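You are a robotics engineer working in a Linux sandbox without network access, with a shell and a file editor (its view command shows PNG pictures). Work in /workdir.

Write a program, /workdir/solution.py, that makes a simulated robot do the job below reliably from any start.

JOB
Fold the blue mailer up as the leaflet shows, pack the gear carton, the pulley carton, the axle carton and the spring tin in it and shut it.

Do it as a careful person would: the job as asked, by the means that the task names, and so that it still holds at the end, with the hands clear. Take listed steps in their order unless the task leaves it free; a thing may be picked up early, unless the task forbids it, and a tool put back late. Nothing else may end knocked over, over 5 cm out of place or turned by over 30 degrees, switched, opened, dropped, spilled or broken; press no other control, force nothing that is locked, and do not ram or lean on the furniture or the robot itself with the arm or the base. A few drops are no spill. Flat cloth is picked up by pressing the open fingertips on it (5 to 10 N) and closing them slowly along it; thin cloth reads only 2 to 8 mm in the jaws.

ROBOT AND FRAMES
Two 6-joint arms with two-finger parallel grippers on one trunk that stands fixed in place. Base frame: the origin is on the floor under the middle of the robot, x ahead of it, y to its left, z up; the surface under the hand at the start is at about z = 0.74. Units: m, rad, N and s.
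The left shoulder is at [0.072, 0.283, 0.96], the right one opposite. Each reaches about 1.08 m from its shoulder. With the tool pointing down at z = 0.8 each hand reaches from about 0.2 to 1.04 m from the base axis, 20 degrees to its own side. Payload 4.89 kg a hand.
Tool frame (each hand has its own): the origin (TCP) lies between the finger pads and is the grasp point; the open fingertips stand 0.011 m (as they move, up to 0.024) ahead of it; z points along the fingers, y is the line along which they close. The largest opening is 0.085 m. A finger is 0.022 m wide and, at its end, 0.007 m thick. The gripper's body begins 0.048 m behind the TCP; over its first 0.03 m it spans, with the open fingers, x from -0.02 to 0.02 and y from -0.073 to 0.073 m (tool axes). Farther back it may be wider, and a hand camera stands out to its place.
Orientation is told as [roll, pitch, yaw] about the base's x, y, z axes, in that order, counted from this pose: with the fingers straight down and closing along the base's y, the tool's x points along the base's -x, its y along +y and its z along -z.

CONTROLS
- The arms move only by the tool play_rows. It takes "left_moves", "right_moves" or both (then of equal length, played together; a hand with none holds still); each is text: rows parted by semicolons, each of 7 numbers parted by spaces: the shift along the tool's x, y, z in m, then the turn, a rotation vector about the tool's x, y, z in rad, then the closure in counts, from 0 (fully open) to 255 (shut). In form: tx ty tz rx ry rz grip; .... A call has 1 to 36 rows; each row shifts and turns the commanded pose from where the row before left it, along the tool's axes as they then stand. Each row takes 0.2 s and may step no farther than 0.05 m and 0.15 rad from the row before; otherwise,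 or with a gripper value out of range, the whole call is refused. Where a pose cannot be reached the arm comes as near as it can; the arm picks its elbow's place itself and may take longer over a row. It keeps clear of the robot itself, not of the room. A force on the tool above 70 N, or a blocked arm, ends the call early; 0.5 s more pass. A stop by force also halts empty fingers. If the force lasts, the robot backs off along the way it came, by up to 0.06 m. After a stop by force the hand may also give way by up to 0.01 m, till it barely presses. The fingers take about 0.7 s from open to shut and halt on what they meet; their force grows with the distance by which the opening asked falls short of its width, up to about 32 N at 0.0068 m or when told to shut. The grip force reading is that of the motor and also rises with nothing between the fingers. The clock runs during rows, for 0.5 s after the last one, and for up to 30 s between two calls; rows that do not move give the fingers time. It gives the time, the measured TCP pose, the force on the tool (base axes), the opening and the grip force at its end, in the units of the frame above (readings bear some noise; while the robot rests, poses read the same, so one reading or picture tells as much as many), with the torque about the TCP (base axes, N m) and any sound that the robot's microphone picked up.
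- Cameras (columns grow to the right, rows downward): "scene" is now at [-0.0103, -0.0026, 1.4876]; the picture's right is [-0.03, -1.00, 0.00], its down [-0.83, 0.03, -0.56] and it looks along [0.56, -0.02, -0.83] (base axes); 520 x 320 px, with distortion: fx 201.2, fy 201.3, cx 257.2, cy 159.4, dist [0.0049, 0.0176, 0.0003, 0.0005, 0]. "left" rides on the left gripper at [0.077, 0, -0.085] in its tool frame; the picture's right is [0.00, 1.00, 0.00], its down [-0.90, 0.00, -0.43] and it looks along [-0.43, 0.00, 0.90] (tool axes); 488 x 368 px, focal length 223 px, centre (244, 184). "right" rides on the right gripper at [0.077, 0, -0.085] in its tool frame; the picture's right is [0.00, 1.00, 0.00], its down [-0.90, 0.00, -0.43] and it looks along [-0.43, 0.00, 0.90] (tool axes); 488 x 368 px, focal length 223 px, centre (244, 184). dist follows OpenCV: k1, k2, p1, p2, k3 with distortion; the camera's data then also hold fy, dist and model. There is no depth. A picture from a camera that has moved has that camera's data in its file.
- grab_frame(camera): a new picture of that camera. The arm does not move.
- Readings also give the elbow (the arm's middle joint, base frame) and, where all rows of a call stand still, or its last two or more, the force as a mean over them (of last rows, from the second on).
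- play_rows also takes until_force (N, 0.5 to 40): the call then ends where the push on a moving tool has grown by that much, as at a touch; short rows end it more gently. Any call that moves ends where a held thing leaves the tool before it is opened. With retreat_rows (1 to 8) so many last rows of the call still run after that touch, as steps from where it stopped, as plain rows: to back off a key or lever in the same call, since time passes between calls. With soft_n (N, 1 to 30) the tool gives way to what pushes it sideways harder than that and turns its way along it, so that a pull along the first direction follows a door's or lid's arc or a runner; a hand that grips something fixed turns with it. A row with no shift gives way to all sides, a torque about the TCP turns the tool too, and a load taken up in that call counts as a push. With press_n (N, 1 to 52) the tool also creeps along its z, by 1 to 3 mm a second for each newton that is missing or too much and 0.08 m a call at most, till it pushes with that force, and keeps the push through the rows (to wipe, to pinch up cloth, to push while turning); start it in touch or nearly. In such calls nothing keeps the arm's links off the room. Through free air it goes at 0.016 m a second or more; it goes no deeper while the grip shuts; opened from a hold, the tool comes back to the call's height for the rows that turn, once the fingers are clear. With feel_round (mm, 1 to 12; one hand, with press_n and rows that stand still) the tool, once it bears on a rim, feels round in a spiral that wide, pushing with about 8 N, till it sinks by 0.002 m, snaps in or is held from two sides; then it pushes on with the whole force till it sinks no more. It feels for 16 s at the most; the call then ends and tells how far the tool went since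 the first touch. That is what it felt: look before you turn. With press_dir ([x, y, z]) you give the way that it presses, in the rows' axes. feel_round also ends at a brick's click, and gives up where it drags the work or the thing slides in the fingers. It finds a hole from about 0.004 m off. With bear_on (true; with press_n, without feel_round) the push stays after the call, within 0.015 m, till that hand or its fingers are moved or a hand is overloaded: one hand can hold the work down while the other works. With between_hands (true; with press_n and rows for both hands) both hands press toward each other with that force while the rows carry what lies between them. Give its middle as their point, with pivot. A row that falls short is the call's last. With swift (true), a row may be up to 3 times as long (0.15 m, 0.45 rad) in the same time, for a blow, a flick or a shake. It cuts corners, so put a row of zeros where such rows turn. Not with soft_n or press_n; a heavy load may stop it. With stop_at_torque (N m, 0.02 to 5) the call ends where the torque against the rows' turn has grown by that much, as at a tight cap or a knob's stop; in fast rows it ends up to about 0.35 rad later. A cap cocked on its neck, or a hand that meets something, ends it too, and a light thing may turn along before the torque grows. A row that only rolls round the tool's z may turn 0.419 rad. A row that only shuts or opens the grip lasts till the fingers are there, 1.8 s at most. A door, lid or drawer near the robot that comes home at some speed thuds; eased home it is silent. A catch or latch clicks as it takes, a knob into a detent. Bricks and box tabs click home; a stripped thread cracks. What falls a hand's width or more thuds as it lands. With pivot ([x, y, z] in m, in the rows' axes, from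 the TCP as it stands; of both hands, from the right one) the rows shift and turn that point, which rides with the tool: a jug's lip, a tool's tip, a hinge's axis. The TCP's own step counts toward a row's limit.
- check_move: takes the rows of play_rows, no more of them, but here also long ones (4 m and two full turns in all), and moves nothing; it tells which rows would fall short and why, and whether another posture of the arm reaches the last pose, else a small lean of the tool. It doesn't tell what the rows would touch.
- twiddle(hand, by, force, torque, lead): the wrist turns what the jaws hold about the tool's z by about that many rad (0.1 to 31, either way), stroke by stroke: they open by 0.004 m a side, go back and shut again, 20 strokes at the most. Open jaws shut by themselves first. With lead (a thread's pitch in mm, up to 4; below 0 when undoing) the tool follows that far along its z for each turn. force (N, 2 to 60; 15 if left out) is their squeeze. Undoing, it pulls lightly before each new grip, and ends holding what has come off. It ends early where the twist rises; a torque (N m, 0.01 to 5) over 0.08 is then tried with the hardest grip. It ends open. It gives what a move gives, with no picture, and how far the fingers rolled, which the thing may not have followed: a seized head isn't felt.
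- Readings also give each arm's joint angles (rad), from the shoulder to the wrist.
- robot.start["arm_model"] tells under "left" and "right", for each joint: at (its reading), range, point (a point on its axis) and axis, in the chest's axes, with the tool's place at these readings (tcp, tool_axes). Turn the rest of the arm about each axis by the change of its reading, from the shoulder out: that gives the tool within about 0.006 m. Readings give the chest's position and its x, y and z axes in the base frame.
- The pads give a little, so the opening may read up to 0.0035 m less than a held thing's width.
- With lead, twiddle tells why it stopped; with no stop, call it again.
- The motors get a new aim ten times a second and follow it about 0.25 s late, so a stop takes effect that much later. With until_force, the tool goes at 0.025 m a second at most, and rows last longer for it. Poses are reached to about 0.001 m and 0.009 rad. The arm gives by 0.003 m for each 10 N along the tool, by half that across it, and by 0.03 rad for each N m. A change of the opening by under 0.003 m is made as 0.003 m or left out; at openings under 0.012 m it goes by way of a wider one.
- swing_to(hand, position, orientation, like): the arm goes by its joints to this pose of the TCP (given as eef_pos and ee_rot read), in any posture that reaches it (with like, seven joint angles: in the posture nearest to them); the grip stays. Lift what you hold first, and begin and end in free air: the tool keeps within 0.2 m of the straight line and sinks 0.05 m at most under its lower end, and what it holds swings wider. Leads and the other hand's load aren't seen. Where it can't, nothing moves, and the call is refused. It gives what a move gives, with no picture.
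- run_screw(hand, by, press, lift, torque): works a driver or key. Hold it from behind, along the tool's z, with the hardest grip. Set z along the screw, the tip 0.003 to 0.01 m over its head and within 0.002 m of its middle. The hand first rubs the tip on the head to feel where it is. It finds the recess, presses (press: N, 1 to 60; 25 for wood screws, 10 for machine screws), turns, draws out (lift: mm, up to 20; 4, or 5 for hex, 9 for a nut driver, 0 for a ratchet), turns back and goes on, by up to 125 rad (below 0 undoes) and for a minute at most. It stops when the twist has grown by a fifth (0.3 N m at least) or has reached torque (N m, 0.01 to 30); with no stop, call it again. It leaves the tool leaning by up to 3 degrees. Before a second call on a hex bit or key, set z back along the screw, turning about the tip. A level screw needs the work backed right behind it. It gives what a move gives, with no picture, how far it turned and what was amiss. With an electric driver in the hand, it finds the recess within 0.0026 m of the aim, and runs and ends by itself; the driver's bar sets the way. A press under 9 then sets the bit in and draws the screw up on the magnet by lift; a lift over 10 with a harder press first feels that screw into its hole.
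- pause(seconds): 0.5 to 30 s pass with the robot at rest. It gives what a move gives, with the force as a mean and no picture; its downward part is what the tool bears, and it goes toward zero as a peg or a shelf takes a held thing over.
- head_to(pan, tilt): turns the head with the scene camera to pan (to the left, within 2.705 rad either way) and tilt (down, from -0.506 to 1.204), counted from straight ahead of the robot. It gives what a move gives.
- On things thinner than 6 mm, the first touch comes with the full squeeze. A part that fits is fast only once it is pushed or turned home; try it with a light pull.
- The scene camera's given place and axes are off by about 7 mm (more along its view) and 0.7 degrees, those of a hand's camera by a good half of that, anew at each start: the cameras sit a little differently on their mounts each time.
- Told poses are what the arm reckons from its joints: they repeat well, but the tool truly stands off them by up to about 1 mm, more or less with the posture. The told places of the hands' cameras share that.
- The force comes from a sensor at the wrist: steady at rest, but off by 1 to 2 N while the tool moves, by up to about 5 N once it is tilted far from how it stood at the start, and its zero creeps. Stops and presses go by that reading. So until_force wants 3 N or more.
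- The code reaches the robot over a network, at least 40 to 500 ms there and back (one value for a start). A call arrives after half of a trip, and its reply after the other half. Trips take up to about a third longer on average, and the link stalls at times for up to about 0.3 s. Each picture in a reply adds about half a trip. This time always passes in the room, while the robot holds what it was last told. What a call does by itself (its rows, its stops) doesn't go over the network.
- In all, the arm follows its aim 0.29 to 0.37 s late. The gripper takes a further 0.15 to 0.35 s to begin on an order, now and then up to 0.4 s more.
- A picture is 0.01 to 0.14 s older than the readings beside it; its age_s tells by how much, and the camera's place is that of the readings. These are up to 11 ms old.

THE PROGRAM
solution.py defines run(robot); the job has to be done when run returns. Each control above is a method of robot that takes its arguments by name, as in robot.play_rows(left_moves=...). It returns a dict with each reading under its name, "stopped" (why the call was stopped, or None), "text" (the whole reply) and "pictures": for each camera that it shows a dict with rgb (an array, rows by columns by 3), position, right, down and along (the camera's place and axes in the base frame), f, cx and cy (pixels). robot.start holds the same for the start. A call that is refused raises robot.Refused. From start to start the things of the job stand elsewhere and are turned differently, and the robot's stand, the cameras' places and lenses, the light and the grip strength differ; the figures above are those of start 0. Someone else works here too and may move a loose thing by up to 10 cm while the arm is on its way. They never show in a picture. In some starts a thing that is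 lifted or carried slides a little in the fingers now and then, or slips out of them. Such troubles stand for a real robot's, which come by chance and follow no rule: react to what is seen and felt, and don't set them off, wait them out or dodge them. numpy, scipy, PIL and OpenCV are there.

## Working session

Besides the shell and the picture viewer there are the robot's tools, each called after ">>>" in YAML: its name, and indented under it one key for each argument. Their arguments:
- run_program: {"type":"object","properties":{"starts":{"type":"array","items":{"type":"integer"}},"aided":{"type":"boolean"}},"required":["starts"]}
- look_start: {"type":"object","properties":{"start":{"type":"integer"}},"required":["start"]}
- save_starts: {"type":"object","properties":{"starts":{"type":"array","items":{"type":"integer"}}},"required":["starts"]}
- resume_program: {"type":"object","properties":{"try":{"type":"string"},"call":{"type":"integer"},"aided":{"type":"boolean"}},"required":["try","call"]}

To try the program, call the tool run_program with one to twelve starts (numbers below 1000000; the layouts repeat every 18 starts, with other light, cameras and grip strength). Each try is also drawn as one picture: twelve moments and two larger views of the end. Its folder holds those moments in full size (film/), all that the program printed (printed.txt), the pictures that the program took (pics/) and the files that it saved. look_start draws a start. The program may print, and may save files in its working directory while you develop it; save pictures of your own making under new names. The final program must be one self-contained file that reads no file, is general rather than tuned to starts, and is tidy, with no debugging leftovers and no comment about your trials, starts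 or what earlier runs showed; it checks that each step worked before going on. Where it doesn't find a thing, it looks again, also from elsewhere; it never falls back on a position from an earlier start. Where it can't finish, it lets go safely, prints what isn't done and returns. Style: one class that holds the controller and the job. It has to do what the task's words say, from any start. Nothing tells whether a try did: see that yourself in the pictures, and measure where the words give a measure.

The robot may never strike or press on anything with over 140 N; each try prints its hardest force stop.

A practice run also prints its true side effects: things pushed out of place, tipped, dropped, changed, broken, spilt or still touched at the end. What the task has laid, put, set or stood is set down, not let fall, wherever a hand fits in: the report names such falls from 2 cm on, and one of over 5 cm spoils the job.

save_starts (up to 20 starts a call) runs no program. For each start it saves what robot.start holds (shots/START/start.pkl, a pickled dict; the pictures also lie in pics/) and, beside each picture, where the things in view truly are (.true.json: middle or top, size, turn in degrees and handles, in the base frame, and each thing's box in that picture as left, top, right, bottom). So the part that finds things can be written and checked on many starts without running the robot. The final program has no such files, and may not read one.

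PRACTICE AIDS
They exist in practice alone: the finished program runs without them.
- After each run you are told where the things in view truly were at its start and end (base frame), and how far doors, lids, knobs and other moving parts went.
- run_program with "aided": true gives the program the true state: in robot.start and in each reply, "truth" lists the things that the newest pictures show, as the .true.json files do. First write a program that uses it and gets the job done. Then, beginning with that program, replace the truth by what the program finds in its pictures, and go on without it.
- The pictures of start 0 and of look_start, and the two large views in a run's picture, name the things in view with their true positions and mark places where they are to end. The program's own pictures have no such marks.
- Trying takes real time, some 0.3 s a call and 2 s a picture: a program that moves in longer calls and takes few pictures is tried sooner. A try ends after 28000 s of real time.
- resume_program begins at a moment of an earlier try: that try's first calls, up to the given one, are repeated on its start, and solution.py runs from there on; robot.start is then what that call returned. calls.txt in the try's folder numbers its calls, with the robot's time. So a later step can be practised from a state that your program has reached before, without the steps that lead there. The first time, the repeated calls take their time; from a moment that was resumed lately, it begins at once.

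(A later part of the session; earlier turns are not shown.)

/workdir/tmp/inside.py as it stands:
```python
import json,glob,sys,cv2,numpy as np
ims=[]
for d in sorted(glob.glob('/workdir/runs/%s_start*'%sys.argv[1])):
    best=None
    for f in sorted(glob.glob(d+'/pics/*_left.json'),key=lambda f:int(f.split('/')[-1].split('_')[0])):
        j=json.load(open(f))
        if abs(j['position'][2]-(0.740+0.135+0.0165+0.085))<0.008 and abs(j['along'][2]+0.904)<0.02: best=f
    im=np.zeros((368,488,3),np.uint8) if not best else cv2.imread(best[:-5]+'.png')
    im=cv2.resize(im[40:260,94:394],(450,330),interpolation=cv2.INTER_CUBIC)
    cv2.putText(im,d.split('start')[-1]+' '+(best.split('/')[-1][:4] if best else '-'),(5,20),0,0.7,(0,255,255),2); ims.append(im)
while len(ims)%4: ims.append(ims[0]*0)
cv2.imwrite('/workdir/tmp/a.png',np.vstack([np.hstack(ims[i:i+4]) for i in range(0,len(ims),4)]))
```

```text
truly, at the start (base frame, m): blue mailer middle [0.441, -0.196, 0.741], turned -86.0 degrees; gear carton middle [0.317, 0.055, 0.749], turned -71.0 degrees; blue mailer inside top [0.445, -0.196, 0.743], turned -86.0 degrees; pulley carton middle [0.58, 0.05, 0.749], turned -77.0 degrees; axle carton middle [0.583, 0.148, 0.748], turned 13.0 degrees; spring tin middle [0.661, 0.052, 0.749], turned -34.0 degrees; blue mailer right lid wing middle [0.634, -0.303, 0.741], turned to 0.0 degrees (shut 90.0, open 0.0); blue mailer left inner wall middle [0.426, 0.012, 0.741], turned to 0.0 degrees (shut 90.0, open 0.0); blue mailer right back ear middle [0.541, -0.322, 0.741], turned to 0.0 degrees (shut 90.0, open 0.0); blue mailer left back ear middle [0.523, -0.058, 0.741], turned to 0.0 degrees (shut 90.0, open 0.0); blue mailer left wall top middle [0.428, -0.022,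 0.741], turned to 0.0 degrees (shut 90.0, open 0.0); blue mailer left lid wing middle [0.617, -0.063, 0.741], turned to 0.0 degrees (shut 90.0, open 0.0); blue mailer lid middle [0.625, -0.183, 0.741], turned to -0.0 degrees (shut 90.0, open 0.0); blue mailer back wall middle [0.534, -0.19, 0.741], turned to -0.0 degrees (shut 90.0, open 0.0); blue mailer left outer wall middle [0.431, -0.057, 0.741], turned to 0.0 degrees (shut 90.0, open 0.0); blue mailer right outer wall middle [0.451, -0.336, 0.741], turned to 0.0 degrees (shut 90.0, open 0.0)
truly, at the end (base frame, m): blue mailer left wall top middle [0.451, -0.053, 0.804], turned to 92.0 degrees (shut 90.0, open 0.0); blue mailer right wall top middle [0.465, -0.263, 0.804], turned to 93.4 degrees (shut 90.0, open 0.0); blue mailer left lid wing middle [0.452, -0.063, 0.779], turned to 94.2 degrees (shut 90.0, open 0.0); blue mailer left outer wall middle [0.451, -0.05, 0.773], turned to 89.6 degrees (shut 90.0, open 0.0); blue mailer right lid wing middle [0.465, -0.255, 0.779], turned to 90.4 degrees (shut 90.0, open 0.0); blue mailer right outer wall middle [0.465, -0.267, 0.773], turned to 89.6 degrees (shut 90.0, open 0.0); blue mailer left inner wall middle [0.451, -0.057, 0.773], turned to 87.3 degrees (shut 90.0, open 0.0); blue mailer right inner wall middle [0.465, -0.259, 0.773], turned to 85.9 degrees (shut 90.0, open 0.0); blue mailer lid middle [0.459, -0.158, 0.802], turned to 91.5 degrees (shut 90.0, open 0.0); blue mailer front wall middle [0.396, -0.162, 0.773], turned to 89.3 degrees (shut 90.0, open 0.0); red magnet middle [0.345, -0.564, 0.759], turned -90.0 degrees; steel yoke ring middle [0.45, -0.575, 0.756], turned 90.0 degrees; blue magnet middle [0.345, -0.639, 0.759], turned -90.0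 degrees; brown bearing bridge middle [0.57, -0.615, 0.744], turned -90.0 degrees
truly, parts that move: blue mailer right lid wing turns from 90 (shut) to 0 (open) degrees: 0 at the start, 0 to 154.2 on the way, 90.4 at the end; blue mailer left inner wall turns from 90 (shut) to 0 (open) degrees: 0 at the start, 0 to 109.2 on the way, 87.3 at the end; blue mailer right back ear turns from 90 (shut) to 0 (open) degrees: 0 at the start, -17.6 to 150.9 on the way, 89.5 at the end; blue mailer left back ear turns from 90 (shut) to 0 (open) degrees: 0 at the start, -40.9 to 151.4 on the way, 89.6 at the end; blue mailer left wall top turns from 90 (shut) to 0 (open) degrees: 0 at the start, -1.7 to 99 on the way, 92 at the end; blue mailer left lid wing turns from 90 (shut) to 0 (open) degrees: 0 at the start, -0.6 to 158.2 on the way, 94.2 at the end; blue mailer lid turns from 90 (shut) to 0 (open) degrees: -0 at the start, -54.7 to 91.5 on the way, 91.5 at the end; blue mailer back wall turns from 90 (shut) to 0 (open) degrees: -0 at the start, -1.6 to 151.4 on the way, 90.7 at the end
The mailer is folded, packed and shut.

start 188: the program ran to its end; ended at 1361 s after 599 calls; force stops 0; side effects: none; picture: runs/063_start188/film.png
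truly, at the start (base frame, m): blue mailer middle [0.39, -0.137, 0.741], turned -113.0 degrees; gear carton middle [0.251, 0.169, 0.749], turned 71.0 degrees; blue mailer inside top [0.394, -0.138, 0.743], turned -113.0 degrees; pulley carton middle [0.673, 0.102, 0.749], turned 31.0 degrees; axle carton middle [0.564, 0.102, 0.748], turned 127.0 degrees; spring tin middle [0.372, 0.161, 0.749], turned -112.0 degrees; blue mailer lid middle [0.56, -0.209, 0.741], turned to -0.0 degrees (shut 90.0, open 0.0); blue mailer right lid wing middle [0.514, -0.32, 0.741], turned to 0.0 degrees (shut 90.0, open 0.0); blue mailer tuck flap middle [0.641, -0.243, 0.741], turned to -0.0 degrees (shut 90.0, open 0.0); blue mailer back wall middle [0.476, -0.173, 0.741], turned to -0.0 degrees (shut 90.0, open 0.0); blue mailer right back ear middle [0.423, -0.294, 0.741], turned to 0.0 degrees (shut 90.0, open 0.0); leaflet middle [0.792, -0.183, 0.873], turned -90.0 degrees; blue mailer left lid wing middle [0.608, -0.098, 0.741], turned to 0.0 degrees (shut 90.0, open 0.0); blue mailer left inner wall middle [0.472, 0.056, 0.741], turned to 0.0 degrees (shut 90.0, open 0.0); blue mailer right outer wall middle [0.335, -0.265, 0.741], turned to 0.0 degrees (shut 90.0, open 0.0); blue mailer left back ear middle [0.526, -0.05, 0.741], turned to 0.0 degrees (shut 90.0, open 0.0)
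truly, at the end (base frame, m): blue mailer right wall top middle [0.447, -0.251, 0.804], turned to 93.4 degrees (shut 90.0, open 0.0); blue mailer left wall top middle [0.442, -0.041, 0.804], turned to 92.2 degrees (shut 90.0, open 0.0); blue mailer right lid wing middle [0.447, -0.242, 0.779], turned to 92.5 degrees (shut 90.0, open 0.0); blue mailer right outer wall middle [0.447, -0.254, 0.773], turned to 89.6 degrees (shut 90.0, open 0.0); blue mailer left lid wing middle [0.443, -0.05, 0.779], turned to 92.3 degrees (shut 90.0, open 0.0); blue mailer left outer wall middle [0.442, -0.037, 0.773], turned to 89.6 degrees (shut 90.0, open 0.0); blue mailer right inner wall middle [0.446, -0.247, 0.773], turned to 85.9 degrees (shut 90.0, open 0.0); blue mailer left inner wall middle [0.443, -0.045, 0.773], turned to 87.2 degrees (shut 90.0, open 0.0); blue mailer lid middle [0.445, -0.146, 0.802], turned to 91.5 degrees (shut 90.0, open 0.0); blue mailer front wall middle [0.383, -0.147, 0.773], turned to 89.4 degrees (shut 90.0, open 0.0); blue mailer back wall middle [0.506, -0.145, 0.773], turned to 90.7 degrees (shut 90.0, open 0.0); steel yoke ring middle [0.4, -0.525, 0.756], turned 90.0 degrees; red magnet middle [0.295, -0.514, 0.759], turned -90.0 degrees; blue magnet middle [0.295, -0.589, 0.759], turned -90.0 degrees; brown bearing bridge middle [0.52, -0.565, 0.744], turned -90.0 degrees; motor foot middle [0.4, -0.69, 0.786], turned -90.0 degrees
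truly, parts that move: blue mailer lid turns from 90 (shut) to 0 (open) degrees: -0 at the start, -54 to 91.5 on the way, 91.5 at the end; blue mailer right lid wing turns from 90 (shut) to 0 (open) degrees: 0 at the start, -0.1 to 155.2 on the way, 92.5 at the end; blue mailer tuck flap turns from 90 (shut) to 0 (open) degrees: -0 at the start, -0 to 98.8 on the way, 88.1 at the end; blue mailer back wall turns from 90 (shut) to 0 (open) degrees: -0 at the start, -0.5 to 151.7 on the way, 90.7 at the end; blue mailer right back ear turns from 90 (shut) to 0 (open) degrees: 0 at the start, -18.7 to 150.2 on the way, 89.5 at the end; blue mailer left lid wing turns from 90 (shut) to 0 (open) degrees: 0 at the start, -0.8 to 154.8 on the way, 92.3 at the end; blue mailer left inner wall turns from 90 (shut) to 0 (open) degrees: 0 at the start, 0 to 109 on the way, 87.2 at the end; blue mailer right outer wall turns from 90 (shut) to 0 (open) degrees: 0 at the start, 0 to 90.1 on the way, 89.6 at the end
Mishap in packing the spring tin: the spring tin slipped out of the jaws.
The mailer is folded, packed and shut.

start 189: the program ran to its end; ended at 1097 s after 594 calls; force stops 0; side effects: none; picture: runs/063_start189/film.png
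truly, at the start (base frame, m): blue mailer middle [0.582, -0.135, 0.741], turned -65.0 degrees; gear carton middle [0.333, 0.046, 0.749], turned -19.0 degrees; blue mailer inside top [0.585, -0.133, 0.743], turned -65.0 degrees; pulley carton middle [0.377, 0.149, 0.749], turned -41.0 degrees; axle carton middle [0.468, 0.167, 0.748], turned -50.0 degrees; spring tin middle [0.54, 0.229, 0.749], turned 123.0 degrees; blue mailer right wall top middle [0.656, -0.293, 0.741], turned to 0.0 degrees (shut 90.0, open 0.0); blue mailer right inner wall middle [0.671, -0.324, 0.741], turned to 0.0 degrees (shut 90.0, open 0.0); blue mailer right outer wall middle [0.641, -0.261, 0.741], turned to 0.0 degrees (shut 90.0, open 0.0); blue mailer right back ear middle [0.721, -0.215, 0.741], turned to 0.0 degrees (shut 90.0, open 0.0); blue mailer right front ear middle [0.555, -0.293, 0.741], turned to -0.0 degrees (shut 90.0, open 0.0); red magnet middle [0.82, -0.402, 0.759], turned -45.0 degrees; blue mailer right lid wing middle [0.801, -0.164, 0.741], turned to 0.0 degrees (shut 90.0, open 0.0); blue mailer back wall middle [0.666, -0.095, 0.741], turned to -0.0 degrees (shut 90.0, open 0.0); steel yoke ring middle [0.902, -0.336, 0.756], turned 135.0 degrees; blue mailer front wall middle [0.498, -0.174, 0.741], turned to 0.0 degrees (shut 90.0, open 0.0)
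truly, at the end (base frame, m): blue mailer left wall top middle [0.512, -0.064, 0.804], turned to 92.1 degrees (shut 90.0, open 0.0); blue mailer right wall top middle [0.647, -0.225, 0.804], turned to 94.4 degrees (shut 90.0, open 0.0); blue mailer left outer wall middle [0.51, -0.061, 0.773], turned to 89.6 degrees (shut 90.0, open 0.0); blue mailer left lid wing middle [0.518, -0.071, 0.779], turned to 92.9 degrees (shut 90.0, open 0.0); blue mailer right lid wing middle [0.642, -0.218, 0.779], turned to 92.9 degrees (shut 90.0, open 0.0); blue mailer right outer wall middle [0.649, -0.228, 0.773], turned to 89.6 degrees (shut 90.0, open 0.0); blue mailer left inner wall middle [0.514, -0.067, 0.773], turned to 87.3 degrees (shut 90.0, open 0.0); blue mailer right inner wall middle [0.645, -0.222, 0.773], turned to 84.9 degrees (shut 90.0, open 0.0); blue mailer lid middle [0.58, -0.144, 0.802], turned to 91.5 degrees (shut 90.0, open 0.0); blue mailer front wall middle [0.532, -0.184, 0.773], turned to 89.5 degrees (shut 90.0, open 0.0); red magnet middle [0.82, -0.402, 0.759], turned -45.0 degrees; blue mailer back wall middle [0.626, -0.105, 0.773], turned to 90.7 degrees (shut 90.0, open 0.0); steel yoke ring middle [0.902, -0.336, 0.756], turned 135.0 degrees; blue magnet middle [0.873, -0.455, 0.759], turned -45.0 degrees; brown bearing bridge middle [1.015, -0.279, 0.744], turned -45.0 degrees
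truly, parts that move: blue mailer right wall top turns from 90 (shut) to 0 (open) degrees: 0 at the start, 0 to 99.3 on the way, 94.4 at the end; blue mailer right inner wall turns from 90 (shut) to 0 (open) degrees: 0 at the start, -0.2 to 102 on the way, 84.9 at the end; blue mailer right outer wall turns from 90 (shut) to 0 (open) degrees: 0 at the start, 0 to 90.4 on the way, 89.6 at the end; blue mailer right back ear turns from 90 (shut) to 0 (open) degrees: 0 at the start, -16.1 to 149.6 on the way, 89.5 at the end; blue mailer right front ear turns from 90 (shut) to 0 (open) degrees: -0 at the start, -47 to 150.2 on the way, 89.5 at the end; blue mailer right lid wing turns from 90 (shut) to 0 (open) degrees: 0 at the start, -1.1 to 156.3 on the way, 92.9 at the end; blue mailer back wall turns from 90 (shut) to 0 (open) degrees: -0 at the start, -1.4 to 150.7 on the way, 90.7 at the end; blue mailer front wall turns from 90 (shut) to 0 (open) degrees: 0 at the start, 0 to 153.3 on the way, 89.5 at the end
The mailer is folded, packed and shut.
```

```bash
cd /workdir; cmp solution.py runs/063_start180/solution.py && echo same; python3 tmp/inside.py 063; ls runs/063_start184/pics | wc -l; ls runs/063_start184/film; grep -c . runs/063_start184/calls.txt; grep -n "grab_frame" runs/063_start184/calls.txt | awk '{print $1}' | cut -d: -f2 | tr '\n' ' '
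```

```text
same
382
00_0s.png
01_147s.png
02_357s.png
03_469s.png
04_648s.png
05_756s.png
06_860s.png
07_963s.png
08_1067s.png
09_1160s.png
10_1174s.png
11_1264s.png
654
4 5 6 8 10 12 14 17 19 21 23 28 29 30 33 34 35 39 40 41 59 60 61 65 66 67 74 75 76 81 82 83 87 88 89 105 106 107 111 112 113 116 117 118 122 123 124 132 133 134 142 143 144 148 149 150 153 154 155 160 161 162 169 170 171 177 178 179 183 184 185 188 189 190 195 196 197 204 205 206 212 213 214 260 261 262 265 266 267 268 269 270 273 274 275 280 281 282 317 318 319 322 323 324 325 326 327 330 331 332 337 338 339 373 374 375 378 379 380 381 382 383 386 387 388 393 394 395 430 431 432 435 436 437 438 439 440 443 444 445 450 451 452 486 487 488 491 492 493 494 495 496 499 500 501 506 507 508 543 544 545 548 549 550 551 552 553 556 557 558 563 564 565 600 601 602 605 606 607 608 609 610 613 614 615 620 621 622 
```

View /workdir/tmp/a.png

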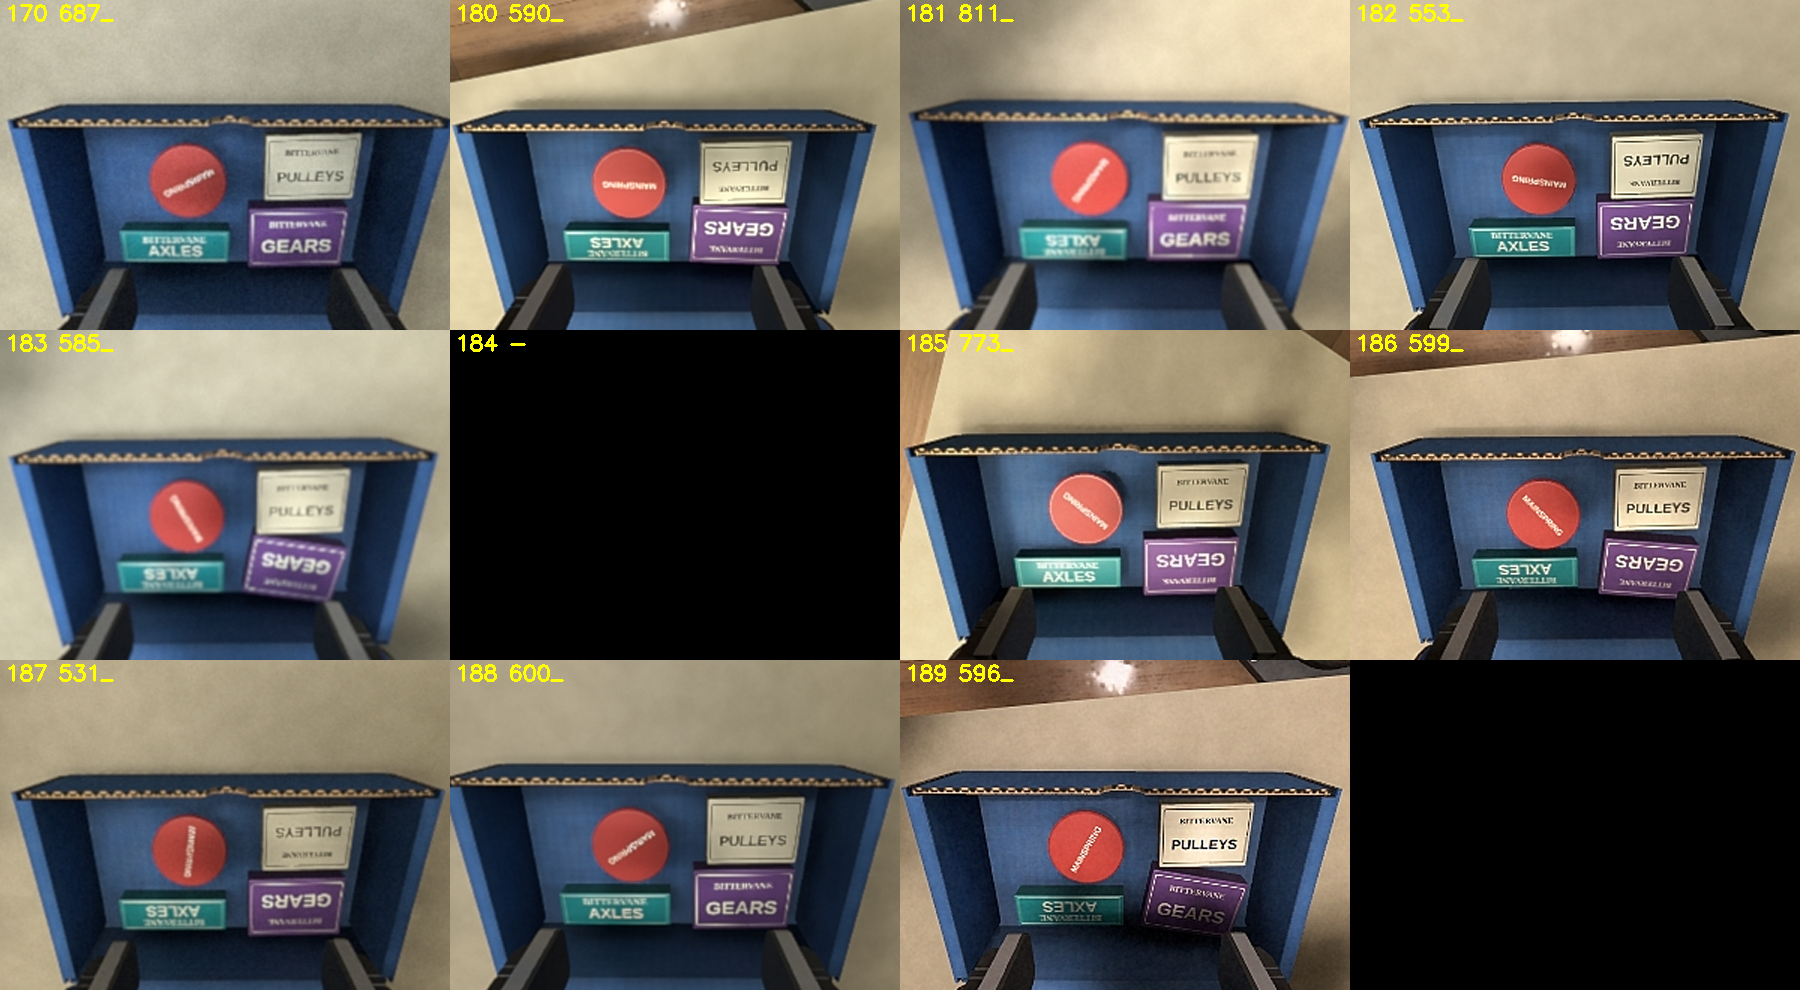

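View /workdir/runs/063_start184/film.png

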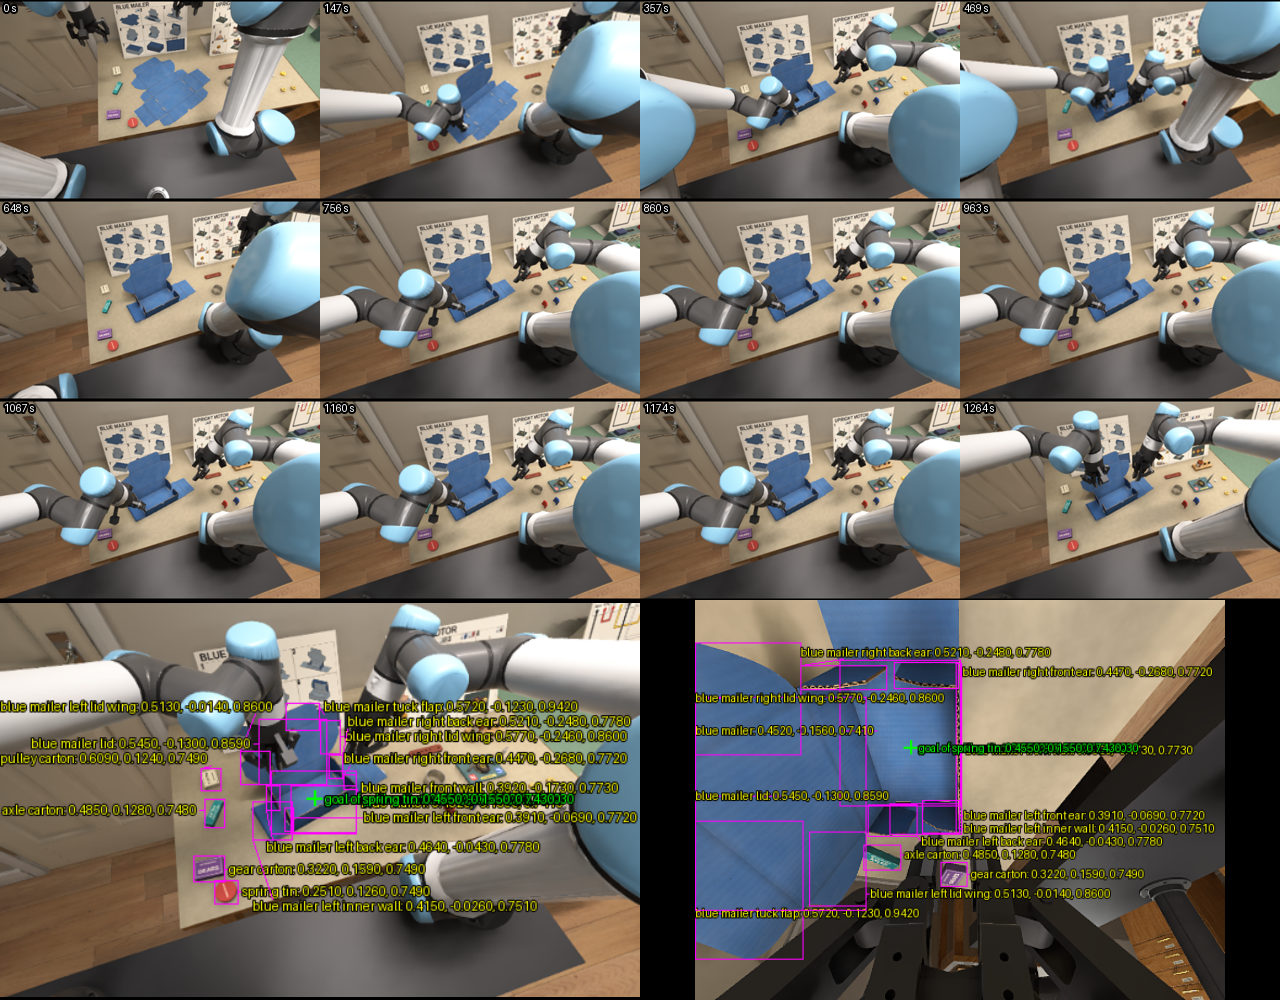

